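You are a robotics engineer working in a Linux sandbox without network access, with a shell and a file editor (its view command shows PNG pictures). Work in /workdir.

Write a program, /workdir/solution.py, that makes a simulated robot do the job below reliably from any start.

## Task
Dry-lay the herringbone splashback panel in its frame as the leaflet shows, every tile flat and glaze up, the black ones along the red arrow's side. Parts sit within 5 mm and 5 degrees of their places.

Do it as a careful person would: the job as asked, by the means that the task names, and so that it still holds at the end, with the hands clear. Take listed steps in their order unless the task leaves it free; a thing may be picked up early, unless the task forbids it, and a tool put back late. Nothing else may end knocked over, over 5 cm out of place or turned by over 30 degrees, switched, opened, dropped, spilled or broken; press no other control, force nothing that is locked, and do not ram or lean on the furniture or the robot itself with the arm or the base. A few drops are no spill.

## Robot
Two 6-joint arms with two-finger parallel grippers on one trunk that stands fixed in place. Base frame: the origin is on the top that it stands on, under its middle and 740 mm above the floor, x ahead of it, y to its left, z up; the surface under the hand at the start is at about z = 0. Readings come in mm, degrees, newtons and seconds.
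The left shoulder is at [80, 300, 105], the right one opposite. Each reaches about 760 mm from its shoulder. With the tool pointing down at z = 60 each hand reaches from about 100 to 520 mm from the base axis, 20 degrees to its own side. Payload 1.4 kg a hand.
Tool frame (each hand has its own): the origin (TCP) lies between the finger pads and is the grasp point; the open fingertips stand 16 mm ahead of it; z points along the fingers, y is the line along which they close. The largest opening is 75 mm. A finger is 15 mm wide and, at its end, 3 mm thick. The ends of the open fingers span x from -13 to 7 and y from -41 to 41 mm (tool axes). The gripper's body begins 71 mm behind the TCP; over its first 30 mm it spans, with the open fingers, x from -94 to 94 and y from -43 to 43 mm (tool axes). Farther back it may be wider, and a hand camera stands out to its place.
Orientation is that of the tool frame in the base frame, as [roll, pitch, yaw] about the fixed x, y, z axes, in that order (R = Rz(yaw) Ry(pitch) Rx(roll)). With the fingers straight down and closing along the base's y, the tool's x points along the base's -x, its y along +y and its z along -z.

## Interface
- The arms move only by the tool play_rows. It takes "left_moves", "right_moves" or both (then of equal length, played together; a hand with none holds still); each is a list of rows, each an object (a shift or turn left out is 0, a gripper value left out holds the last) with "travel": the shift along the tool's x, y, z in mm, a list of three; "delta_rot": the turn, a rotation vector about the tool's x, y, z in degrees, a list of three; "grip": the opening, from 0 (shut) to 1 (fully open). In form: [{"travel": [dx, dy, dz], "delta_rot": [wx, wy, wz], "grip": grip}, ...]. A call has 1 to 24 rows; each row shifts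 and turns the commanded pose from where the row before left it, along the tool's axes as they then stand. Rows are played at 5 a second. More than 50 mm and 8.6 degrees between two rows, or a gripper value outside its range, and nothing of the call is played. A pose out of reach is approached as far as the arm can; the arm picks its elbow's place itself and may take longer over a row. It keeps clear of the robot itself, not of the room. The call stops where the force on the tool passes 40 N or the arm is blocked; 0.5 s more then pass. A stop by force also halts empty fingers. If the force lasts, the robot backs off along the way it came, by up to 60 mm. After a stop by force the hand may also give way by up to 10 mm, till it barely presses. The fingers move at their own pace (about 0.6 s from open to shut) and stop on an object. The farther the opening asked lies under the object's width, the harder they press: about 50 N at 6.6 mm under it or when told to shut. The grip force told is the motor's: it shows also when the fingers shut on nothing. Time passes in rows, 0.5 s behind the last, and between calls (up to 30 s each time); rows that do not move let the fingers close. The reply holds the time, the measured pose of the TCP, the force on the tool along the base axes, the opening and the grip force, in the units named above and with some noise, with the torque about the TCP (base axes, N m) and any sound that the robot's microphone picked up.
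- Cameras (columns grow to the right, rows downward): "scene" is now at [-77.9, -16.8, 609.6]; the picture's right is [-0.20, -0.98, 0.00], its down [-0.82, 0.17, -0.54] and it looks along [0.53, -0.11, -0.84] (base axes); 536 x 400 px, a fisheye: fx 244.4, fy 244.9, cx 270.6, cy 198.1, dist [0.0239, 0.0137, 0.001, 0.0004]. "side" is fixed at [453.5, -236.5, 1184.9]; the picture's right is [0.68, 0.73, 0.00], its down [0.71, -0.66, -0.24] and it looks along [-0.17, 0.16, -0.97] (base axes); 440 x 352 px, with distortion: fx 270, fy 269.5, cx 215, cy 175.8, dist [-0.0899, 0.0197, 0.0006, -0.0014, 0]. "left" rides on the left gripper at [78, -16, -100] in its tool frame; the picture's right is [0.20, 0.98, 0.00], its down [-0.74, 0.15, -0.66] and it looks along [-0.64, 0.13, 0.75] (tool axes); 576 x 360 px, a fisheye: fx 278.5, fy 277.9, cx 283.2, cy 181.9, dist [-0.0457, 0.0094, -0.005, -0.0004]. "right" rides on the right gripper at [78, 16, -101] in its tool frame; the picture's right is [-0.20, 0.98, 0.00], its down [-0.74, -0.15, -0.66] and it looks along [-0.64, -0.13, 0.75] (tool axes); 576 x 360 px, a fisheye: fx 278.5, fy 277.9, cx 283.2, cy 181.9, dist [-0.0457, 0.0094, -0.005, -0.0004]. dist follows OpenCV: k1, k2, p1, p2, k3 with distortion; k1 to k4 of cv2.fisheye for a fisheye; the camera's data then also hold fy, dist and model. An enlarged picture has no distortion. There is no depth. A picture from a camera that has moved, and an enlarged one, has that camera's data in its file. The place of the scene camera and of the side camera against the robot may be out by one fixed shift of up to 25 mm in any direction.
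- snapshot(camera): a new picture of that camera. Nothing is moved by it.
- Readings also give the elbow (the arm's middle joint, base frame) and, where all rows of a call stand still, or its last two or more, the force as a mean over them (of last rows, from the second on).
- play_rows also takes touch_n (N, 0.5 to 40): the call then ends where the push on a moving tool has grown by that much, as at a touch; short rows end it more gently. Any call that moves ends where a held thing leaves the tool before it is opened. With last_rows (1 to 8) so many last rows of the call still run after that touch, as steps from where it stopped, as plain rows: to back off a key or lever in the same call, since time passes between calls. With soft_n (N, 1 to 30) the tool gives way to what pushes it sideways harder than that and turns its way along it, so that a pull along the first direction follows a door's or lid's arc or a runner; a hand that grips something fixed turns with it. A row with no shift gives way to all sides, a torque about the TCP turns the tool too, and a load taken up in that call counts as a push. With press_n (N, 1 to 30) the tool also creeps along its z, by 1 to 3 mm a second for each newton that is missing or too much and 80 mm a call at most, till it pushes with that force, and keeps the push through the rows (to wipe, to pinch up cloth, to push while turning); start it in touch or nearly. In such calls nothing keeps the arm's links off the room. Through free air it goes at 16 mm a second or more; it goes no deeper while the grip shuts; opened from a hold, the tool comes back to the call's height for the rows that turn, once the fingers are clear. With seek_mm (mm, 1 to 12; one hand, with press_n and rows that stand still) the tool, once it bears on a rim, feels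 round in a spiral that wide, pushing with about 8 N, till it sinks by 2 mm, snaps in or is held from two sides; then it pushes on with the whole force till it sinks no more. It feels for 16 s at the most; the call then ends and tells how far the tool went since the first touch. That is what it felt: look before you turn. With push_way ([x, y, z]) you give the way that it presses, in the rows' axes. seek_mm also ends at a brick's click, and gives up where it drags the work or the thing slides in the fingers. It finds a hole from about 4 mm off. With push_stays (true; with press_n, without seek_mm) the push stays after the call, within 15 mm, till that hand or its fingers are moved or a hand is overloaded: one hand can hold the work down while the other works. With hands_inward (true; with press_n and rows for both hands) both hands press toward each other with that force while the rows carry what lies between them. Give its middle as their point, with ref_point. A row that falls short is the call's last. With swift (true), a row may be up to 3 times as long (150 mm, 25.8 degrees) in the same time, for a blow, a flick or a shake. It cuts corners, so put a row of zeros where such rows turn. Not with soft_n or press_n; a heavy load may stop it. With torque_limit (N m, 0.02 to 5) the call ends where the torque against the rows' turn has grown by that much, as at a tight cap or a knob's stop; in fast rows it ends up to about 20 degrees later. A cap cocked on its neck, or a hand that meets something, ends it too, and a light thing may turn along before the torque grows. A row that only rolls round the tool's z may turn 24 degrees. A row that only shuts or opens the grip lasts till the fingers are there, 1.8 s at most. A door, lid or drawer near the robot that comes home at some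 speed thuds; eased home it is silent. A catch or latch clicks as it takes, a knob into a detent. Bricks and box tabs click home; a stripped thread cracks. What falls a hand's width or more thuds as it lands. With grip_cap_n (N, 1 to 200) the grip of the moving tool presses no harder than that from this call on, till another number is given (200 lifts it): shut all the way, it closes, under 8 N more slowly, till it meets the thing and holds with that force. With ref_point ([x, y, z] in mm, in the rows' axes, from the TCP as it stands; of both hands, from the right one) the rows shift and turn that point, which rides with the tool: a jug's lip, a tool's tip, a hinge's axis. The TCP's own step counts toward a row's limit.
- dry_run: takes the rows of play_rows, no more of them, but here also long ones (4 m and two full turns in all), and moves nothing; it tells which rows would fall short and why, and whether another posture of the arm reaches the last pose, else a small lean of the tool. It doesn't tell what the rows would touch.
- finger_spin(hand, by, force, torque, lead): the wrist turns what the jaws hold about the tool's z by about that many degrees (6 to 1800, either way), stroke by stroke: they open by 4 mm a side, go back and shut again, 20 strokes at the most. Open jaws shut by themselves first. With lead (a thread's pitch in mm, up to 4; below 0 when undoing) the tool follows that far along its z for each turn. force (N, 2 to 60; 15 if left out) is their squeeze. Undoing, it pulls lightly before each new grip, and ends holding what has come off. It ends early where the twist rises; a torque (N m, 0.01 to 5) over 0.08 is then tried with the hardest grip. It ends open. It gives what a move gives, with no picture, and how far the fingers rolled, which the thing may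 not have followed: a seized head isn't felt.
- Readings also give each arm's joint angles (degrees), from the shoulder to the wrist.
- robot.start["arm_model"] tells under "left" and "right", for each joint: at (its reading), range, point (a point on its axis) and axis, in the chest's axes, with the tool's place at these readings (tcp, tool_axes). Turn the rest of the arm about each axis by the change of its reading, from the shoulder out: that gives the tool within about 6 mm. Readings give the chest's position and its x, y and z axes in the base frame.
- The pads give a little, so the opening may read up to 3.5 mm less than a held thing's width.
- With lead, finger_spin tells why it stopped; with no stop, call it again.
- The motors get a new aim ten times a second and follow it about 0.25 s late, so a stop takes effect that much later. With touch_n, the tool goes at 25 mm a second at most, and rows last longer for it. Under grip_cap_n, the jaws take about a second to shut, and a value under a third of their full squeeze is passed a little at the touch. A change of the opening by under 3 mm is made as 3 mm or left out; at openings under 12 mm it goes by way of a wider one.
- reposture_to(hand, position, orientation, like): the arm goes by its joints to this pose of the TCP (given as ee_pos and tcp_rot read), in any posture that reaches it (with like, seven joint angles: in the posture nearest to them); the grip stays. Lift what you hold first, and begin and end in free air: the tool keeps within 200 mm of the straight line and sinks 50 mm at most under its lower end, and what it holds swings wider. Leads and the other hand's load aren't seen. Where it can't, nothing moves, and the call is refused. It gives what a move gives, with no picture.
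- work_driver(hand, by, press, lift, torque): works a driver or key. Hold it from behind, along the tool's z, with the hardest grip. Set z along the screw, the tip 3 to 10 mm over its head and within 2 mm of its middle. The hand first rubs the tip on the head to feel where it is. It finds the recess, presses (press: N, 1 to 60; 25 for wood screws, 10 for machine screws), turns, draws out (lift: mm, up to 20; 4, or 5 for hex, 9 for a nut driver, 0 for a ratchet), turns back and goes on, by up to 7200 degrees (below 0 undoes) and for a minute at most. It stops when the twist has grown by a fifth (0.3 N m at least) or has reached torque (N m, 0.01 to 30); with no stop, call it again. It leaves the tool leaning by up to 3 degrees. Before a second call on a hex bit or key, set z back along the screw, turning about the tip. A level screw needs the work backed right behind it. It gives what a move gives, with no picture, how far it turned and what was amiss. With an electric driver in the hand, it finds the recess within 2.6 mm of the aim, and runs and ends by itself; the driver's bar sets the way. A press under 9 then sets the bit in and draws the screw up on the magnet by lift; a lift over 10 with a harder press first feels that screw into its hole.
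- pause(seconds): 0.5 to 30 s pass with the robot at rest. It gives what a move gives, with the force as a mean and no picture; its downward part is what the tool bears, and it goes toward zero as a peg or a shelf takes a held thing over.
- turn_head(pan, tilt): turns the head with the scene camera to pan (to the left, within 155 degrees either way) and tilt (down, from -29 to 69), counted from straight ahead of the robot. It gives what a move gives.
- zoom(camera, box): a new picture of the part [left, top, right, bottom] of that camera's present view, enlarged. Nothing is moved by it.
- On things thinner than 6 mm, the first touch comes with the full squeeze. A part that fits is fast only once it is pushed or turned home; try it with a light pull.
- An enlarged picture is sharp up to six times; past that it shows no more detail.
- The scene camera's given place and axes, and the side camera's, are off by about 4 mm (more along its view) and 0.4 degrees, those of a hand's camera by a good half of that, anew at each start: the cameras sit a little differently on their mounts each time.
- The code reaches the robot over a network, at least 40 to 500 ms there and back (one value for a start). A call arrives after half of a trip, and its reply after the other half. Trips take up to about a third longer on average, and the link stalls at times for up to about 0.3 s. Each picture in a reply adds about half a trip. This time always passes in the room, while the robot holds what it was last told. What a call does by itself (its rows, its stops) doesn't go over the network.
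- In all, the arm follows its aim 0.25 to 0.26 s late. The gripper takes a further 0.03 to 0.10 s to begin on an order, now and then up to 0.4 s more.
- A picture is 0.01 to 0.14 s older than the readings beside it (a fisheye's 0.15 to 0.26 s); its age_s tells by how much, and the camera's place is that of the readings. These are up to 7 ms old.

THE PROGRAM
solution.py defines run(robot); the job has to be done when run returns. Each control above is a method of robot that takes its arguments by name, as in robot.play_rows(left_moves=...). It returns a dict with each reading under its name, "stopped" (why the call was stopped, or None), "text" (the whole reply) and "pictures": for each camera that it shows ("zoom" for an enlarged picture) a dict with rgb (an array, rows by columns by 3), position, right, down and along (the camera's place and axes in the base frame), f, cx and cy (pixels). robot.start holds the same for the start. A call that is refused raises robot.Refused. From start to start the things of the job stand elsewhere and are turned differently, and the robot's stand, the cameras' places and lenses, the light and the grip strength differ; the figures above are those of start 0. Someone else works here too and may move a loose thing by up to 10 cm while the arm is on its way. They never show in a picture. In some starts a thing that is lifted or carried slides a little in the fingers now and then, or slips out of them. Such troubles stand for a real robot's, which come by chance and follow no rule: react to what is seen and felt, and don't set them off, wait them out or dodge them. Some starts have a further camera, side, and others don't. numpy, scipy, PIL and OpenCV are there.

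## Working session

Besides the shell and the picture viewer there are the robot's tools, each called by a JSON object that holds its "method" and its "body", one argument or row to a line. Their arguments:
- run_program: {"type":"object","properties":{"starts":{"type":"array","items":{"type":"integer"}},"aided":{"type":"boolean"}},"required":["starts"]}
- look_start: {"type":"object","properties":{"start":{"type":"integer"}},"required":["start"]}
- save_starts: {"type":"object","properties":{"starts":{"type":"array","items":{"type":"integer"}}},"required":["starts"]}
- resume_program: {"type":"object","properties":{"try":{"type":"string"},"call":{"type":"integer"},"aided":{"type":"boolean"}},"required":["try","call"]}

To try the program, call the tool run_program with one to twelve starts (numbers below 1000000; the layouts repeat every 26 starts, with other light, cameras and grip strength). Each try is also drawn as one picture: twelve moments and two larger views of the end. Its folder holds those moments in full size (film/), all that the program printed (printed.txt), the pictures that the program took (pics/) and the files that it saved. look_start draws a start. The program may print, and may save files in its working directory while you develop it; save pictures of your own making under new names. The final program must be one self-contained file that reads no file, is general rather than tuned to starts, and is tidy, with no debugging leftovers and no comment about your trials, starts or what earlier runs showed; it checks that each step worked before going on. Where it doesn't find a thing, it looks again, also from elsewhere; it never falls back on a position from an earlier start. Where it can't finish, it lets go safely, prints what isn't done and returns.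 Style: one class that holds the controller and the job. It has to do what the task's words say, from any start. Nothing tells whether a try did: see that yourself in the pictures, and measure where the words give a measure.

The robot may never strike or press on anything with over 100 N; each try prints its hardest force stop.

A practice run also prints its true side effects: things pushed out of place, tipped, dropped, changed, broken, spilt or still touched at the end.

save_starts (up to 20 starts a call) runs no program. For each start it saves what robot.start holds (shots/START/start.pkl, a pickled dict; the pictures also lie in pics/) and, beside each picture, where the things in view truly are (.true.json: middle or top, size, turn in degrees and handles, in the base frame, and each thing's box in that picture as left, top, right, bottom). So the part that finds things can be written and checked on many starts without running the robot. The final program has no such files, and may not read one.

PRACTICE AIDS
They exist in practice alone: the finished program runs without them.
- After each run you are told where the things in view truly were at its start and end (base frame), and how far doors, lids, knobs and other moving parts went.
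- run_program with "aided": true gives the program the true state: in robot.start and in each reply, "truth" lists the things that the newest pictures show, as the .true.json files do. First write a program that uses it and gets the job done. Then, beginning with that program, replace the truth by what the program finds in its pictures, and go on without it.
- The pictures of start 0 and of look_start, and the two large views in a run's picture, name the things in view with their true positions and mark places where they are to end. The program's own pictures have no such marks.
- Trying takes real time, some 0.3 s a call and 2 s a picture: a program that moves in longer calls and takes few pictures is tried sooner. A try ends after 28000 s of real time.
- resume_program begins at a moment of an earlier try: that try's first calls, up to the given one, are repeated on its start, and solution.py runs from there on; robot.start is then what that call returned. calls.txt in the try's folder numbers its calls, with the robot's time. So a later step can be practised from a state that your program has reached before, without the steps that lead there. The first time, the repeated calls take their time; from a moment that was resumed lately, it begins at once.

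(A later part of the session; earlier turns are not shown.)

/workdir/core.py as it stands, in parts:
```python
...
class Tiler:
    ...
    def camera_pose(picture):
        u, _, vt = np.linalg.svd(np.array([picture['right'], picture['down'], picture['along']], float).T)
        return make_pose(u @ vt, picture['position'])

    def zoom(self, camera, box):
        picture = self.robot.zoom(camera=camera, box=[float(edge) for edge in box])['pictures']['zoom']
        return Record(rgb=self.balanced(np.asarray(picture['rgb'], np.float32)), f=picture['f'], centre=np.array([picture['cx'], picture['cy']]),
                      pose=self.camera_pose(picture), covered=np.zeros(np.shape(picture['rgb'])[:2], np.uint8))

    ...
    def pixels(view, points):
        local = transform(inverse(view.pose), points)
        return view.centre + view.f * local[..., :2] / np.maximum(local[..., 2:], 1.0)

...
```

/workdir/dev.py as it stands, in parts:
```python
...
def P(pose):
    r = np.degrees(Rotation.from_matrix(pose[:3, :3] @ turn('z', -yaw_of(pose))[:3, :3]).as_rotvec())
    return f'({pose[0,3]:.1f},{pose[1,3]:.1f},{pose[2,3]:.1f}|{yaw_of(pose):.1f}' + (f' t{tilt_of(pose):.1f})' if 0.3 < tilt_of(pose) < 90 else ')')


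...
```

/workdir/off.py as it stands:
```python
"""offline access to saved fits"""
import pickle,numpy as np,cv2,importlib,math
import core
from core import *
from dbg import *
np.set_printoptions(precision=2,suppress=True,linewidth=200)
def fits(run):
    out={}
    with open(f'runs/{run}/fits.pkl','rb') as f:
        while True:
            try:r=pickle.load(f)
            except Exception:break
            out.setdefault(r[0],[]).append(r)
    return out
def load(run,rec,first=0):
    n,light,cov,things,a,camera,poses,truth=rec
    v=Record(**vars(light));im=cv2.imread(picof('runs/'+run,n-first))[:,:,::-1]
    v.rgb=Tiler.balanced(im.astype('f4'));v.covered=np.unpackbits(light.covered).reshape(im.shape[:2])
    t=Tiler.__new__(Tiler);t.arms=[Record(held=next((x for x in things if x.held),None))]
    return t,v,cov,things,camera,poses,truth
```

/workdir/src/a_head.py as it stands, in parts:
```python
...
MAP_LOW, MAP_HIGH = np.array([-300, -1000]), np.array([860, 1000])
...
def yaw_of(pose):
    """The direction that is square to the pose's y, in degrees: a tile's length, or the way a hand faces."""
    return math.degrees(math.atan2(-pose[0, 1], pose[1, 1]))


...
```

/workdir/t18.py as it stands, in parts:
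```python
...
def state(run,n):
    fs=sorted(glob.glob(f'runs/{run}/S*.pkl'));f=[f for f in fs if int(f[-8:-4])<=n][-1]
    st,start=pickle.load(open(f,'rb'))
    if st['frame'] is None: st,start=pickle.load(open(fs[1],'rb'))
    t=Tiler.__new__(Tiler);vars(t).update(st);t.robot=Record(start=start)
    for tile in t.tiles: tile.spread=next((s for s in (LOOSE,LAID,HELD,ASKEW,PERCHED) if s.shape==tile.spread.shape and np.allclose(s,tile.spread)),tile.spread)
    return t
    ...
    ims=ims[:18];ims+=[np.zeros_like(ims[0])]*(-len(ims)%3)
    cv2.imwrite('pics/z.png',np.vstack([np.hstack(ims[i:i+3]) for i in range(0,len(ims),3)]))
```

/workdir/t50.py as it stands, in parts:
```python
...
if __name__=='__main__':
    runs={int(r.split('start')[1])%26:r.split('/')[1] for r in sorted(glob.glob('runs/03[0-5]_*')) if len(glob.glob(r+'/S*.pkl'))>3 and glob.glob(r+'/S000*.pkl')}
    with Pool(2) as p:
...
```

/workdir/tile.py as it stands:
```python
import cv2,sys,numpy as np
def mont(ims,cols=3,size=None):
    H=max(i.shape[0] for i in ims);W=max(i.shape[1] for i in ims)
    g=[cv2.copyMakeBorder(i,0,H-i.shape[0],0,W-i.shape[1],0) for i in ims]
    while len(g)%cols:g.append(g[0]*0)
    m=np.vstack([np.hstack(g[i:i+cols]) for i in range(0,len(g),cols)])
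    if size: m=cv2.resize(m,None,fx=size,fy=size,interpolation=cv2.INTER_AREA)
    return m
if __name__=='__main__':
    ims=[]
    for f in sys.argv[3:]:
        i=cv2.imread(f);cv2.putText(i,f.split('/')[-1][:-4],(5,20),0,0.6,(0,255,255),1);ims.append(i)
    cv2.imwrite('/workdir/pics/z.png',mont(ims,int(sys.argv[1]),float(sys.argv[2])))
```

{"method": "run_program", "body": {
  "starts": [55,58,60,62,67,68,70,72,74,75,77,79],
  "aided": true
}}

```text
start 55: the program ran to its end; ended at 1177 s after 827 calls; force stops 0; side effects: none; picture: runs/036_start55/film.png
truly, at the start (base frame, mm): black pencil tile middle [541.0, -231.0, 8.0], turned -84.0 degrees; black pencil tile middle [581.0, -556.0, 8.0], turned 73.0 degrees; black pencil tile middle [397.0, 187.0, 8.0], turned -16.0 degrees; square blue tile middle [533.0, -335.0, 6.0], turned -7.0 degrees; white tile middle [464.0, -573.0, 6.0], turned -3.0 degrees; white tile middle [376.0, -491.0, 6.0], turned 177.0 degrees; square blue tile middle [354.0, -703.0, 6.0], turned 107.0 degrees; green tile middle [368.0, 80.0, 6.0], turned 154.0 degrees; green tile middle [379.0, -17.0, 6.0], turned 3.0 degrees; green tile middle [167.0, 211.0, 6.0], turned 41.0 degrees; green tile middle [236.0, 81.0, 6.0], turned -105.0 degrees; white tile middle [78.0, -541.0, 6.0], turned 24.0 degrees; white tile middle [228.0, -668.0, 6.0], turned 59.0 degrees; white tile middle [220.0, -522.0, 6.0], turned 21.0 degrees; square blue tile middle [603.0, 82.0, 6.0], turned 71.0 degrees; square blue tile middle [518.0, -89.0, 6.0], turned -30.0 degrees
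truly, at the end (base frame, mm): black pencil tile middle [425.0, -146.0, 17.0], turned -90.0 degrees; black pencil tile middle [425.0, -353.0, 17.0], turned -90.0 degrees; black pencil tile middle [425.0, -250.0, 17.0], turned -90.0 degrees; square blue tile middle [388.0, -222.0, 15.0], turned 0.0 degrees; white tile middle [362.0, -171.0, 15.0], turned 0.0 degrees; white tile middle [311.0, -119.0, 15.0], turned 180.0 degrees; square blue tile middle [233.0, -224.0, 15.0], turned -1.0 degrees; green tile middle [233.0, -145.0, 15.0], turned 90.0 degrees; green tile middle [388.0, -301.0, 15.0], turned 90.0 degrees; green tile middle [233.0, -354.0, 15.0], turned 89.0 degrees; green tile middle [285.0, -197.0, 15.0], turned -90.0 degrees; white tile middle [362.0, -379.0, 15.0], turned 180.0 degrees; white tile middle [259.0, -276.0, 15.0], turned -180.0 degrees; white tile middle [311.0, -327.0, 15.0], turned 180.0 degrees; square blue tile middle [284.0, -379.0, 15.0], turned 180.0 degrees; square blue tile middle [388.0, -120.0, 15.0], turned -90.0 degrees
The panel is laid.
calls 827 time 1177.2 real 1151 done 17 {'the tile slipped out of the fingers': 2}

start 58: the program ran to its end; ended at 979 s after 783 calls; force stops 0; side effects: none; picture: runs/036_start58/film.png
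truly, at the start (base frame, mm): black pencil tile middle [500.0, -308.0, 8.0], turned -52.0 degrees; black pencil tile middle [276.0, -653.0, 8.0], turned -3.0 degrees; black pencil tile middle [422.0, 110.0, 8.0], turned -90.0 degrees; square blue tile middle [514.0, -718.0, 6.0], turned -55.0 degrees; white tile middle [370.0, -569.0, 6.0], turned -10.0 degrees; white tile middle [450.0, -480.0, 6.0], turned 7.0 degrees; square blue tile middle [523.0, -611.0, 6.0], turned -61.0 degrees; green tile middle [337.0, 122.0, 6.0], turned -22.0 degrees; green tile middle [452.0, -19.0, 6.0], turned 18.0 degrees; green tile middle [138.0, 94.0, 6.0], turned 168.0 degrees; green tile middle [235.0, 268.0, 6.0], turned 178.0 degrees; white tile middle [169.0, -691.0, 6.0], turned 84.0 degrees; white tile middle [102.0, -490.0, 6.0], turned 156.0 degrees; white tile middle [237.0, -502.0, 6.0], turned -14.0 degrees; square blue tile middle [569.0, 74.0, 6.0], turned 141.0 degrees; square blue tile middle [389.0, 274.0, 6.0], turned -28.0 degrees
truly, at the end (base frame, mm): black pencil tile middle [425.0, -146.0, 17.0], turned 90.0 degrees; black pencil tile middle [425.0, -353.0, 17.0], turned 90.0 degrees; black pencil tile middle [425.0, -249.0, 17.0], turned 90.0 degrees; square blue tile middle [232.0, -224.0, 15.0], turned 0.0 degrees; white tile middle [311.0, -327.0, 15.0], turned 0.0 degrees; white tile middle [310.0, -120.0, 15.0], turned -1.0 degrees; square blue tile middle [388.0, -224.0, 15.0], turned -180.0 degrees; green tile middle [284.0, -197.0, 15.0], turned -91.0 degrees; green tile middle [337.0, -249.0, 15.0], turned 90.0 degrees; green tile middle [388.0, -301.0, 15.0], turned 90.0 degrees; green tile middle [232.0, -354.0, 15.0], turned -91.0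 degrees; white tile middle [362.0, -379.0, 15.0], turned 180.0 degrees; white tile middle [259.0, -275.0, 15.0], turned 180.0 degrees; white tile middle [362.0, -172.0, 15.0], turned 0.0 degrees; square blue tile middle [284.0, -379.0, 15.0], turned 90.0 degrees; square blue tile middle [388.0, -120.0, 15.0], turned 0.0 degrees
The blue tile in the fingers is hard to see.
The panel is laid.
calls 783 time 978.5 real 961 done 17 {'the fingers did not get down beside the green ': 1, 'the green tile cannot be gripped as planned': 1, 'the blue tile is not where it was': 1}

start 60: the program ran to its end; ended at 1042 s after 796 calls; force stops 0; side effects: none; picture: runs/036_start60/film.png
truly, at the start (base frame, mm): black pencil tile middle [474.0, -304.0, 8.0], turned 88.0 degrees; black pencil tile middle [445.0, -618.0, 8.0], turned -82.0 degrees; black pencil tile middle [350.0, 226.0, 8.0], turned -146.0 degrees; square blue tile middle [502.0, -421.0, 6.0], turned -105.0 degrees; white tile middle [354.0, -581.0, 6.0], turned 4.0 degrees; white tile middle [367.0, -457.0, 6.0], turned 3.0 degrees; square blue tile middle [622.0, -461.0, 6.0], turned 99.0 degrees; green tile middle [487.0, 241.0, 6.0], turned -31.0 degrees; green tile middle [464.0, 23.0, 6.0], turned -2.0 degrees; green tile middle [115.0, 143.0, 6.0], turned -159.0 degrees; green tile middle [130.0, -106.0, 6.0], turned -90.0 degrees; white tile middle [365.0, -724.0, 6.0], turned -67.0 degrees; white tile middle [94.0, -645.0, 6.0], turned 107.0 degrees; white tile middle [112.0, -508.0, 6.0], turned -139.0 degrees; square blue tile middle [486.0, 100.0, 6.0], turned -164.0 degrees; square blue tile middle [267.0, -27.0, 6.0], turned 82.0 degrees
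truly, at the end (base frame, mm): black pencil tile middle [425.0, -250.0, 17.0], turned 90.0 degrees; black pencil tile middle [425.0, -146.0, 17.0], turned 90.0 degrees; black pencil tile middle [425.0, -353.0, 17.0], turned -90.0 degrees; square blue tile middle [388.0, -223.0, 15.0], turned 0.0 degrees; white tile middle [311.0, -120.0, 15.0], turned 0.0 degrees; white tile middle [259.0, -275.0, 15.0], turned 0.0 degrees; square blue tile middle [285.0, -379.0, 15.0], turned 90.0 degrees; green tile middle [232.0, -146.0, 15.0], turned -90.0 degrees; green tile middle [233.0, -352.0, 15.0], turned -90.0 degrees; green tile middle [337.0, -249.0, 15.0], turned -90.0 degrees; green tile middle [388.0, -301.0, 15.0], turned -90.0 degrees; white tile middle [362.0, -378.0, 15.0], turned 0.0 degrees; white tile middle [362.0, -171.0, 15.0], turned 180.0 degrees; white tile middle [311.0, -327.0, 15.0], turned 0.0 degrees; square blue tile middle [233.0, -223.0, 15.0], turned -180.0 degrees; square blue tile middle [388.0, -120.0, 15.0], turned 0.0 degrees
The panel is laid.
calls 796 time 1041.5 real 1032 done 17 {'the tile slipped out of the fingers': 3}

start 62: the program ran to its end; ended at 1030 s after 952 calls; force stops 0; side effects: none; picture: runs/036_start62/film.png
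truly, at the start (base frame, mm): black pencil tile middle [480.0, -162.0, 8.0], turned 90.0 degrees; black pencil tile middle [239.0, -460.0, 8.0], turned -167.0 degrees; black pencil tile middle [497.0, 51.0, 8.0], turned -122.0 degrees; square blue tile middle [507.0, -630.0, 6.0], turned -125.0 degrees; white tile middle [382.0, -481.0, 6.0], turned -26.0 degrees; white tile middle [128.0, -754.0, 6.0], turned -57.0 degrees; square blue tile middle [504.0, -271.0, 6.0], turned 69.0 degrees; green tile middle [377.0, 57.0, 6.0], turned 1.0 degrees; green tile middle [362.0, -24.0, 6.0], turned 2.0 degrees; green tile middle [257.0, 211.0, 6.0], turned -143.0 degrees; green tile middle [189.0, 61.0, 6.0], turned 2.0 degrees; white tile middle [301.0, -726.0, 6.0], turned 88.0 degrees; white tile middle [86.0, -498.0, 6.0], turned -37.0 degrees; white tile middle [550.0, -520.0, 6.0], turned 29.0 degrees; square blue tile middle [425.0, 239.0, 6.0], turned 156.0 degrees; square blue tile middle [584.0, 157.0, 6.0], turned 142.0 degrees
truly, at the end (base frame, mm): black pencil tile middle [425.0, -145.0, 17.0], turned 90.0 degrees; black pencil tile middle [425.0, -353.0, 17.0], turned -90.0 degrees; black pencil tile middle [425.0, -250.0, 17.0], turned -90.0 degrees; square blue tile middle [233.0, -224.0, 15.0], turned -90.0 degrees; white tile middle [311.0, -120.0, 15.0], turned 0.0 degrees; white tile middle [259.0, -276.0, 15.0], turned 0.0 degrees; square blue tile middle [388.0, -120.0, 15.0], turned 0.0 degrees; green tile middle [232.0, -147.0, 15.0], turned -90.0 degrees; green tile middle [388.0, -301.0, 15.0], turned 90.0 degrees; green tile middle [232.0, -354.0, 15.0], turned -90.0 degrees; green tile middle [284.0, -198.0, 15.0], turned 90.0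 degrees; white tile middle [311.0, -327.0, 15.0], turned 180.0 degrees; white tile middle [362.0, -172.0, 15.0], turned 0.0 degrees; white tile middle [362.0, -379.0, 15.0], turned 0.0 degrees; square blue tile middle [388.0, -224.0, 15.0], turned -90.0 degrees; square blue tile middle [284.0, -380.0, 15.0], turned 0.0 degrees
The panel is laid.
calls 952 time 1029.9 real 1052 done 17 {'the tile slipped out of the fingers': 3, 'the left arm did not get where it was sent': 1, 'the black tile does not go into its place': 1}

start 67: the program ran to its end; ended at 975 s after 808 calls; force stops 0; side effects: none; picture: runs/036_start67/film.png
truly, at the start (base frame, mm): black pencil tile middle [514.0, -187.0, 8.0], turned 95.0 degrees; black pencil tile middle [273.0, -728.0, 8.0], turned -125.0 degrees; black pencil tile middle [437.0, 158.0, 8.0], turned -17.0 degrees; square blue tile middle [542.0, -503.0, 6.0], turned -13.0 degrees; white tile middle [426.0, -586.0, 6.0], turned -53.0 degrees; white tile middle [277.0, -495.0, 6.0], turned 15.0 degrees; square blue tile middle [494.0, -295.0, 6.0], turned -6.0 degrees; green tile middle [374.0, 84.0, 6.0], turned -4.0 degrees; green tile middle [332.0, -40.0, 6.0], turned -3.0 degrees; green tile middle [408.0, 247.0, 6.0], turned -169.0 degrees; green tile middle [235.0, 155.0, 6.0], turned -117.0 degrees; white tile middle [165.0, -630.0, 6.0], turned 114.0 degrees; white tile middle [143.0, -489.0, 6.0], turned -71.0 degrees; white tile middle [410.0, -744.0, 6.0], turned -104.0 degrees; square blue tile middle [590.0, 141.0, 6.0], turned -55.0 degrees; square blue tile middle [506.0, -34.0, 6.0], turned 76.0 degrees
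truly, at the end (base frame, mm): black pencil tile middle [425.0, -148.0, 17.0], turned 90.0 degrees; black pencil tile middle [425.0, -355.0, 17.0], turned -90.0 degrees; black pencil tile middle [425.0, -251.0, 17.0], turned 90.0 degrees; square blue tile middle [388.0, -224.0, 15.0], turned 0.0 degrees; white tile middle [311.0, -120.0, 15.0], turned 0.0 degrees; white tile middle [362.0, -172.0, 15.0], turned 0.0 degrees; square blue tile middle [388.0, -121.0, 15.0], turned -90.0 degrees; green tile middle [337.0, -250.0, 15.0], turned 90.0 degrees; green tile middle [232.0, -353.0, 15.0], turned -90.0 degrees; green tile middle [233.0, -145.0, 15.0], turned 90.0 degrees; green tile middle [285.0, -198.0, 15.0], turned -90.0 degrees; white tile middle [259.0, -275.0, 15.0], turned 180.0 degrees; white tile middle [362.0, -379.0, 15.0], turned 0.0 degrees; white tile middle [311.0, -327.0, 15.0], turned 0.0 degrees; square blue tile middle [233.0, -224.0, 15.0], turned 90.0 degrees; square blue tile middle [284.0, -380.0, 15.0], turned 0.0 degrees
The panel is laid.
calls 808 time 974.7 real 1023 done 17 {'the blue tile is not where it was': 1, 'the green tile cannot be gripped as planned': 1}

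start 68: the program ran to its end; ended at 1273 s after 835 calls; force stops 0; side effects: none; picture: runs/036_start68/film.png
truly, at the start (base frame, mm): black pencil tile middle [433.0, 38.0, 8.0], turned -137.0 degrees; black pencil tile middle [292.0, -50.0, 8.0], turned 43.0 degrees; black pencil tile middle [455.0, 718.0, 8.0], turned 75.0 degrees; square blue tile middle [189.0, -3.0, 6.0], turned -163.0 degrees; white tile middle [573.0, -37.0, 6.0], turned 79.0 degrees; white tile middle [291.0, 54.0, 6.0], turned -6.0 degrees; square blue tile middle [444.0, 142.0, 6.0], turned 80.0 degrees; green tile middle [328.0, 548.0, 6.0], turned 154.0 degrees; green tile middle [122.0, 699.0, 6.0], turned 84.0 degrees; green tile middle [358.0, 683.0, 6.0], turned 10.0 degrees; green tile middle [329.0, 817.0, 6.0], turned 147.0 degrees; white tile middle [63.0, -134.0, 6.0], turned 41.0 degrees; white tile middle [268.0, -196.0, 6.0], turned 123.0 degrees; white tile middle [1.0, 153.0, 6.0], turned -8.0 degrees; square blue tile middle [530.0, 621.0, 6.0], turned -106.0 degrees; square blue tile middle [464.0, 467.0, 6.0], turned 29.0 degrees
truly, at the end (base frame, mm): black pencil tile middle [375.0, 404.0, 17.0], turned -90.0 degrees; black pencil tile middle [375.0, 301.0, 17.0], turned 90.0 degrees; black pencil tile middle [375.0, 197.0, 17.0], turned -90.0 degrees; square blue tile middle [338.0, 327.0, 15.0], turned 180.0 degrees; white tile middle [312.0, 171.0, 15.0], turned 0.0 degrees; white tile middle [261.0, 431.0, 15.0], turned 0.0 degrees; square blue tile middle [183.0, 326.0, 15.0], turned -90.0 degrees; green tile middle [338.0, 249.0, 15.0], turned -90.0 degrees; green tile middle [235.0, 352.0, 15.0], turned 91.0 degrees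; green tile middle [182.0, 404.0, 15.0], turned 91.0 degrees; green tile middle [182.0, 196.0, 15.0], turned 91.0 degrees; white tile middle [260.0, 223.0, 15.0], turned -180.0 degrees; white tile middle [209.0, 275.0, 15.0], turned -179.0 degrees; white tile middle [312.0, 379.0, 15.0], turned 0.0 degrees; square blue tile middle [235.0, 172.0, 15.0], turned 1.0 degrees; square blue tile middle [338.0, 430.0, 15.0], turned -90.0 degrees
The panel is laid.
calls 835 time 1273.1 real 1170 done 17 {'the white tile is not where it was': 1}

start 70: the program ran to its end; ended at 827 s after 722 calls; force stops 0; side effects: none; picture: runs/036_start70/film.png
truly, at the start (base frame, mm): black pencil tile middle [519.0, -15.0, 8.0], turned -88.0 degrees; black pencil tile middle [464.0, -520.0, 8.0], turned 9.0 degrees; black pencil tile middle [406.0, 297.0, 8.0], turned -34.0 degrees; square blue tile middle [604.0, -365.0, 6.0], turned -91.0 degrees; white tile middle [417.0, -379.0, 6.0], turned 0.0 degrees; white tile middle [190.0, -275.0, 6.0], turned -45.0 degrees; square blue tile middle [494.0, -168.0, 6.0], turned -110.0 degrees; green tile middle [359.0, 493.0, 6.0], turned -131.0 degrees; green tile middle [341.0, 182.0, 6.0], turned 91.0 degrees; green tile middle [172.0, 437.0, 6.0], turned -94.0 degrees; green tile middle [260.0, 315.0, 6.0], turned 109.0 degrees; white tile middle [307.0, -508.0, 6.0], turned 52.0 degrees; white tile middle [158.0, -421.0, 6.0], turned 21.0 degrees; white tile middle [117.0, -65.0, 6.0], turned 125.0 degrees; square blue tile middle [545.0, 305.0, 6.0], turned -159.0 degrees; square blue tile middle [507.0, 136.0, 6.0], turned -92.0 degrees
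truly, at the end (base frame, mm): black pencil tile middle [424.0, -152.0, 17.0], turned -90.0 degrees; black pencil tile middle [425.0, -49.0, 17.0], turned 90.0 degrees; black pencil tile middle [425.0, 55.0, 17.0], turned -90.0 degrees; square blue tile middle [284.0, -179.0, 15.0], turned -90.0 degrees; white tile middle [258.0, -74.0, 15.0], turned 0.0 degrees; white tile middle [362.0, 28.0, 15.0], turned 0.0 degrees; square blue tile middle [388.0, -24.0, 15.0], turned -90.0 degrees; green tile middle [233.0, 55.0, 15.0], turned 90.0 degrees; green tile middle [336.0, -50.0, 15.0], turned 90.0 degrees; green tile middle [232.0, -152.0, 15.0], turned 89.0 degrees; green tile middle [285.0, 3.0, 15.0], turned 90.0 degrees; white tile middle [310.0, -127.0, 15.0], turned -1.0 degrees; white tile middle [361.0, -179.0, 15.0], turned 0.0 degrees; white tile middle [311.0, 81.0, 15.0], turned 180.0 degrees; square blue tile middle [232.0, -23.0, 15.0], turned 0.0 degrees; square blue tile middle [388.0, 80.0, 15.0], turned -180.0 degrees
The panel is laid.
calls 722 time 827.0 real 872 done 17 {}

start 72: the program ran to its end; ended at 993 s after 802 calls; force stops 0; side effects: none; picture: runs/036_start72/film.png
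truly, at the start (base frame, mm): black pencil tile middle [518.0, 135.0, 8.0], turned -98.0 degrees; black pencil tile middle [414.0, -272.0, 8.0], turned 102.0 degrees; black pencil tile middle [433.0, 559.0, 8.0], turned -20.0 degrees; square blue tile middle [463.0, -104.0, 6.0], turned -167.0 degrees; white tile middle [509.0, 9.0, 6.0], turned 101.0 degrees; white tile middle [346.0, -145.0, 6.0], turned 91.0 degrees; square blue tile middle [594.0, -212.0, 6.0], turned -142.0 degrees; green tile middle [575.0, 600.0, 6.0], turned -24.0 degrees; green tile middle [388.0, 446.0, 6.0], turned 11.0 degrees; green tile middle [298.0, 603.0, 6.0], turned -135.0 degrees; green tile middle [225.0, 486.0, 6.0], turned 170.0 degrees; white tile middle [314.0, -287.0, 6.0], turned 1.0 degrees; white tile middle [249.0, -196.0, 6.0], turned -3.0 degrees; white tile middle [134.0, -74.0, 6.0], turned 11.0 degrees; square blue tile middle [541.0, 458.0, 6.0], turned 93.0 degrees; square blue tile middle [380.0, 356.0, 6.0], turned 91.0 degrees
truly, at the end (base frame, mm): black pencil tile middle [425.0, 151.0, 17.0], turned 90.0 degrees; black pencil tile middle [425.0, 47.0, 17.0], turned -90.0 degrees; black pencil tile middle [425.0, 255.0, 17.0], turned -90.0 degrees; square blue tile middle [233.0, 176.0, 15.0], turned -90.0 degrees; white tile middle [362.0, 21.0, 15.0], turned -180.0 degrees; white tile middle [362.0, 227.0, 15.0], turned -180.0 degrees; square blue tile middle [285.0, 20.0, 15.0], turned -90.0 degrees; green tile middle [336.0, 150.0, 15.0], turned -90.0 degrees; green tile middle [388.0, 98.0, 15.0], turned -90.0 degrees; green tile middle [233.0, 46.0, 15.0], turned 90.0 degrees; green tile middle [285.0, 203.0, 15.0], turned 90.0 degrees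; white tile middle [310.0, 72.0, 15.0], turned 0.0 degrees; white tile middle [259.0, 124.0, 15.0], turned -180.0 degrees; white tile middle [311.0, 281.0, 15.0], turned 0.0 degrees; square blue tile middle [388.0, 176.0, 15.0], turned 90.0 degrees; square blue tile middle [388.0, 281.0, 15.0], turned 0.0 degrees
The panel is laid.
calls 802 time 993.1 real 1000 done 17 {'the blue tile cannot be gripped as planned': 1}

start 74: the program ran to its end; ended at 990 s after 814 calls; force stops 0; side effects: none; picture: runs/036_start74/film.png
truly, at the start (base frame, mm): black pencil tile middle [435.0, 153.0, 8.0], turned 99.0 degrees; black pencil tile middle [131.0, -104.0, 8.0], turned 11.0 degrees; black pencil tile middle [268.0, 735.0, 8.0], turned 65.0 degrees; square blue tile middle [430.0, 55.0, 6.0], turned 93.0 degrees; white tile middle [266.0, -125.0, 6.0], turned -137.0 degrees; white tile middle [448.0, -99.0, 6.0], turned -155.0 degrees; square blue tile middle [533.0, 1.0, 6.0], turned -56.0 degrees; green tile middle [312.0, 629.0, 6.0], turned 2.0 degrees; green tile middle [316.0, 557.0, 6.0], turned -2.0 degrees; green tile middle [276.0, 838.0, 6.0], turned -8.0 degrees; green tile middle [145.0, 717.0, 6.0], turned -151.0 degrees; white tile middle [314.0, 63.0, 6.0], turned -19.0 degrees; white tile middle [151.0, -18.0, 6.0], turned 5.0 degrees; white tile middle [58.0, 106.0, 6.0], turned 153.0 degrees; square blue tile middle [532.0, 636.0, 6.0], turned 23.0 degrees; square blue tile middle [384.0, 771.0, 6.0], turned -39.0 degrees
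truly, at the end (base frame, mm): black pencil tile middle [375.0, 405.0, 17.0], turned -90.0 degrees; black pencil tile middle [375.0, 301.0, 17.0], turned 90.0 degrees; black pencil tile middle [375.0, 198.0, 17.0], turned -90.0 degrees; square blue tile middle [338.0, 431.0, 15.0], turned -180.0 degrees; white tile middle [261.0, 222.0, 15.0], turned -180.0 degrees; white tile middle [312.0, 171.0, 15.0], turned -180.0 degrees; square blue tile middle [338.0, 326.0, 15.0], turned -90.0 degrees; green tile middle [287.0, 300.0, 15.0], turned -90.0 degrees; green tile middle [338.0, 248.0, 15.0], turned -90.0 degrees; green tile middle [235.0, 351.0, 15.0], turned 90.0 degrees; green tile middle [183.0, 403.0, 15.0], turned -90.0 degrees; white tile middle [261.0, 430.0, 15.0], turned 0.0 degrees; white tile middle [312.0, 379.0, 15.0], turned 0.0 degrees; white tile middle [209.0, 274.0, 15.0], turned -180.0 degrees; square blue tile middle [235.0, 170.0, 15.0], turned -180.0 degrees; square blue tile middle [183.0, 325.0, 15.0], turned -90.0 degrees
The panel is laid.
calls 814 time 989.5 real 1012 done 17 {}

start 75: the program ran to its end; ended at 853 s after 702 calls; force stops 0; side effects: none; picture: runs/036_start75/film.png
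truly, at the start (base frame, mm): black pencil tile middle [515.0, 317.0, 8.0], turned 111.0 degrees; black pencil tile middle [338.0, -214.0, 8.0], turned -29.0 degrees; black pencil tile middle [233.0, 727.0, 8.0], turned 4.0 degrees; square blue tile middle [607.0, -15.0, 6.0], turned 79.0 degrees; white tile middle [364.0, -96.0, 6.0], turned -9.0 degrees; white tile middle [359.0, 34.0, 6.0], turned -3.0 degrees; square blue tile middle [479.0, -1.0, 6.0], turned -139.0 degrees; green tile middle [362.0, 589.0, 6.0], turned -70.0 degrees; green tile middle [284.0, 483.0, 6.0], turned 8.0 degrees; green tile middle [179.0, 661.0, 6.0], turned -1.0 degrees; green tile middle [238.0, 582.0, 6.0], turned 3.0 degrees; white tile middle [203.0, -211.0, 6.0], turned 115.0 degrees; white tile middle [159.0, -75.0, 6.0], turned -3.0 degrees; white tile middle [128.0, 103.0, 6.0], turned 12.0 degrees; square blue tile middle [475.0, 550.0, 6.0], turned 14.0 degrees; square blue tile middle [360.0, 720.0, 6.0], turned 33.0 degrees
truly, at the end (base frame, mm): black pencil tile middle [425.0, 355.0, 17.0], turned -90.0 degrees; black pencil tile middle [425.0, 251.0, 17.0], turned -90.0 degrees; black pencil tile middle [425.0, 147.0, 17.0], turned 90.0 degrees; square blue tile middle [285.0, 121.0, 15.0], turned 0.0 degrees; white tile middle [311.0, 173.0, 15.0], turned 0.0 degrees; white tile middle [259.0, 224.0, 15.0], turned 0.0 degrees; square blue tile middle [388.0, 277.0, 15.0], turned -90.0 degrees; green tile middle [233.0, 147.0, 15.0], turned 90.0 degrees; green tile middle [388.0, 198.0, 15.0], turned -90.0 degrees; green tile middle [285.0, 302.0, 15.0], turned -90.0 degrees; green tile middle [337.0, 250.0, 15.0], turned -90.0 degrees; white tile middle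 [362.0, 120.0, 15.0], turned -180.0 degrees; white tile middle [362.0, 329.0, 15.0], turned 0.0 degrees; white tile middle [311.0, 380.0, 15.0], turned 0.0 degrees; square blue tile middle [388.0, 380.0, 15.0], turned 90.0 degrees; square blue tile middle [233.0, 276.0, 15.0], turned 90.0 degrees
The panel is laid.
calls 702 time 853.1 real 869 done 17 {}

start 77: the program ran to its end; ended at 901 s after 776 calls; force stops 0; side effects: none; picture: runs/036_start77/film.png
truly, at the start (base frame, mm): black pencil tile middle [513.0, -222.0, 8.0], turned -81.0 degrees; black pencil tile middle [259.0, -654.0, 8.0], turned -5.0 degrees; black pencil tile middle [292.0, 54.0, 8.0], turned -178.0 degrees; square blue tile middle [407.0, -749.0, 6.0], turned 124.0 degrees; white tile middle [370.0, -571.0, 6.0], turned -4.0 degrees; white tile middle [369.0, -467.0, 6.0], turned -13.0 degrees; square blue tile middle [479.0, -469.0, 6.0], turned -69.0 degrees; green tile middle [415.0, 228.0, 6.0], turned 15.0 degrees; green tile middle [447.0, 46.0, 6.0], turned 16.0 degrees; green tile middle [100.0, 163.0, 6.0], turned 13.0 degrees; green tile middle [303.0, -11.0, 6.0], turned -178.0 degrees; white tile middle [224.0, -755.0, 6.0], turned 78.0 degrees; white tile middle [655.0, -542.0, 6.0], turned -110.0 degrees; white tile middle [125.0, -463.0, 6.0], turned -140.0 degrees; square blue tile middle [566.0, 99.0, 6.0], turned -86.0 degrees; square blue tile middle [498.0, -110.0, 6.0], turned -81.0 degrees
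truly, at the end (base frame, mm): black pencil tile middle [425.0, -145.0, 17.0], turned 90.0 degrees; black pencil tile middle [425.0, -352.0, 17.0], turned 90.0 degrees; black pencil tile middle [425.0, -249.0, 17.0], turned -90.0 degrees; square blue tile middle [284.0, -379.0, 15.0], turned 179.0 degrees; white tile middle [310.0, -120.0, 15.0], turned 0.0 degrees; white tile middle [362.0, -172.0, 15.0], turned 0.0 degrees; square blue tile middle [388.0, -224.0, 15.0], turned 0.0 degrees; green tile middle [232.0, -147.0, 15.0], turned -90.0 degrees; green tile middle [285.0, -198.0, 15.0], turned 90.0 degrees; green tile middle [232.0, -353.0, 15.0], turned 89.0 degrees; green tile middle [388.0, -302.0, 15.0], turned -90.0 degrees; white tile middle [259.0, -276.0, 15.0], turned 180.0 degrees; white tile middle [311.0, -328.0, 15.0], turned -180.0 degrees; white tile middle [362.0, -379.0, 15.0], turned 0.0 degrees; square blue tile middle [233.0, -224.0, 15.0], turned -90.0 degrees; square blue tile middle [388.0, -120.0, 15.0], turned 0.0 degrees
The panel is laid.
calls 776 time 901.0 real 983 done 17 {'the tile slipped out of the fingers': 5}

start 79: the program ran to its end; ended at 1264 s after 870 calls; force stops 0; side effects: none; picture: runs/036_start79/film.png
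truly, at the start (base frame, mm): black pencil tile middle [453.0, 307.0, 8.0], turned -89.0 degrees; black pencil tile middle [75.0, -143.0, 8.0], turned -162.0 degrees; black pencil tile middle [407.0, 651.0, 8.0], turned 20.0 degrees; square blue tile middle [557.0, 21.0, 6.0], turned -106.0 degrees; white tile middle [520.0, -130.0, 6.0], turned -39.0 degrees; white tile middle [338.0, 83.0, 6.0], turned -6.0 degrees; square blue tile middle [73.0, 124.0, 6.0], turned -165.0 degrees; green tile middle [351.0, 798.0, 6.0], turned 143.0 degrees; green tile middle [344.0, 532.0, 6.0], turned -99.0 degrees; green tile middle [34.0, 668.0, 6.0], turned -39.0 degrees; green tile middle [222.0, 622.0, 6.0], turned 16.0 degrees; white tile middle [373.0, -201.0, 6.0], turned 94.0 degrees; white tile middle [301.0, -57.0, 6.0], turned 160.0 degrees; white tile middle [156.0, -20.0, 6.0], turned -125.0 degrees; square blue tile middle [521.0, 595.0, 6.0], turned -25.0 degrees; square blue tile middle [447.0, 426.0, 6.0], turned -174.0 degrees
truly, at the end (base frame, mm): black pencil tile middle [375.0, 405.0, 17.0], turned 90.0 degrees; black pencil tile middle [375.0, 301.0, 17.0], turned 90.0 degrees; black pencil tile middle [375.0, 197.0, 17.0], turned -90.0 degrees; square blue tile middle [183.0, 327.0, 15.0], turned -90.0 degrees; white tile middle [312.0, 171.0, 15.0], turned 0.0 degrees; white tile middle [209.0, 276.0, 15.0], turned 0.0 degrees; square blue tile middle [338.0, 326.0, 15.0], turned -180.0 degrees; green tile middle [235.0, 353.0, 15.0], turned -90.0 degrees; green tile middle [338.0, 249.0, 15.0], turned 90.0 degrees; green tile middle [286.0, 300.0, 15.0], turned 90.0 degrees; green tile middle [183.0, 198.0, 15.0], turned -90.0 degrees;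 white tile middle [261.0, 223.0, 15.0], turned -180.0 degrees; white tile middle [312.0, 378.0, 15.0], turned -180.0 degrees; white tile middle [261.0, 431.0, 15.0], turned 0.0 degrees; square blue tile middle [235.0, 171.0, 15.0], turned 90.0 degrees; square blue tile middle [338.0, 431.0, 15.0], turned -90.0 degrees
The blue tile in the fingers is hard to see.
The panel is laid.
calls 870 time 1264.3 real 1227 done 17 {}
```

```bash
cd /workdir && ls runs/036_start79 | grep -v -e '^L' -e '^S' | tr '\n' ' '; cat > t51.py <<'EOF'
"""leaflet crops from the first survey of each layout"""
from t18 import *
import json
runs={int(r.split('start')[1])%26:r.split('/')[1] for r in sorted(glob.glob('runs/03[0-6]_*')) if len(glob.glob(r+'/S*.pkl'))>3 and glob.glob(r+'/S000*.pkl')}
ims=[]
for k in sorted(runs):
    run=runs[k];fs=sorted(glob.glob(f'runs/{run}/S*.pkl'));t=state(run,int(fs[1][-8:-4]))
    d=t.bench.to_leaflet==0;P=MAP_LOW+2*np.argwhere(d);x0=P[:,0].min();y=(P[:,1].min()+P[:,1].max())/2
    q=np.array([[x0+48,y+190,240],[x0+48,y-190,240],[x0,y-190,0],[x0,y+190,0]],float)
    best=None
    for f in sorted(glob.glob(f'runs/{run}/pics/*zoom.json'),key=lambda f:int(f.split('/')[-1].split('_')[0]))[:7]:
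        j=json.load(open(f));v=Record(pose=t.scene_correction@t.camera_pose(j),f=j['f'],centre=np.array([j['cx'],j['cy']]))
        p=t.pixels(v,q);im=cv2.imread(f[:-4]+'png')
        if p.min()>-10 and p.max()<len(im)+10:
            a=cv2.contourArea(np.float32(p))
            if best is None or a>best[0]: best=a,p,im
    if best is None: print('none',run);continue
    W,H=300,190
    o=cv2.warpPerspective(best[2],cv2.getPerspectiveTransform(np.float32(best[1]),np.float32([[0,0],[W,0],[W,H],[0,H]])),(W,H),flags=cv2.INTER_CUBIC)
    o=cv2.resize(o[85:,150:],None,fx=1.4,fy=1.4,interpolation=cv2.INTER_CUBIC);cv2.putText(o,str(k),(3,14),0,0.5,(0,0,255),1);ims.append(o)
    print(k,round(yaw_of(t.frame.pose)),end='; ')
from tile import mont
cv2.imwrite('pics/z.png',mont(ims,6))
EOF
python3 t51.py
```

```text
calls.txt film film.png fits.pkl log.txt moves.txt pics printed.txt routes.pkl solution.py 0 0; 1 0; 2 0; 3 0; 4 0; 5 0; 6 -1; 7 0; 8 -1; 9 0; 10 0; 11 0; 12 0; 13 0; 14 0; 15 0; 16 0; 17 1; 18 0; 19 0; 20 0; 21 0; 22 0; 23 0; 24 -45; 25 0; 
```

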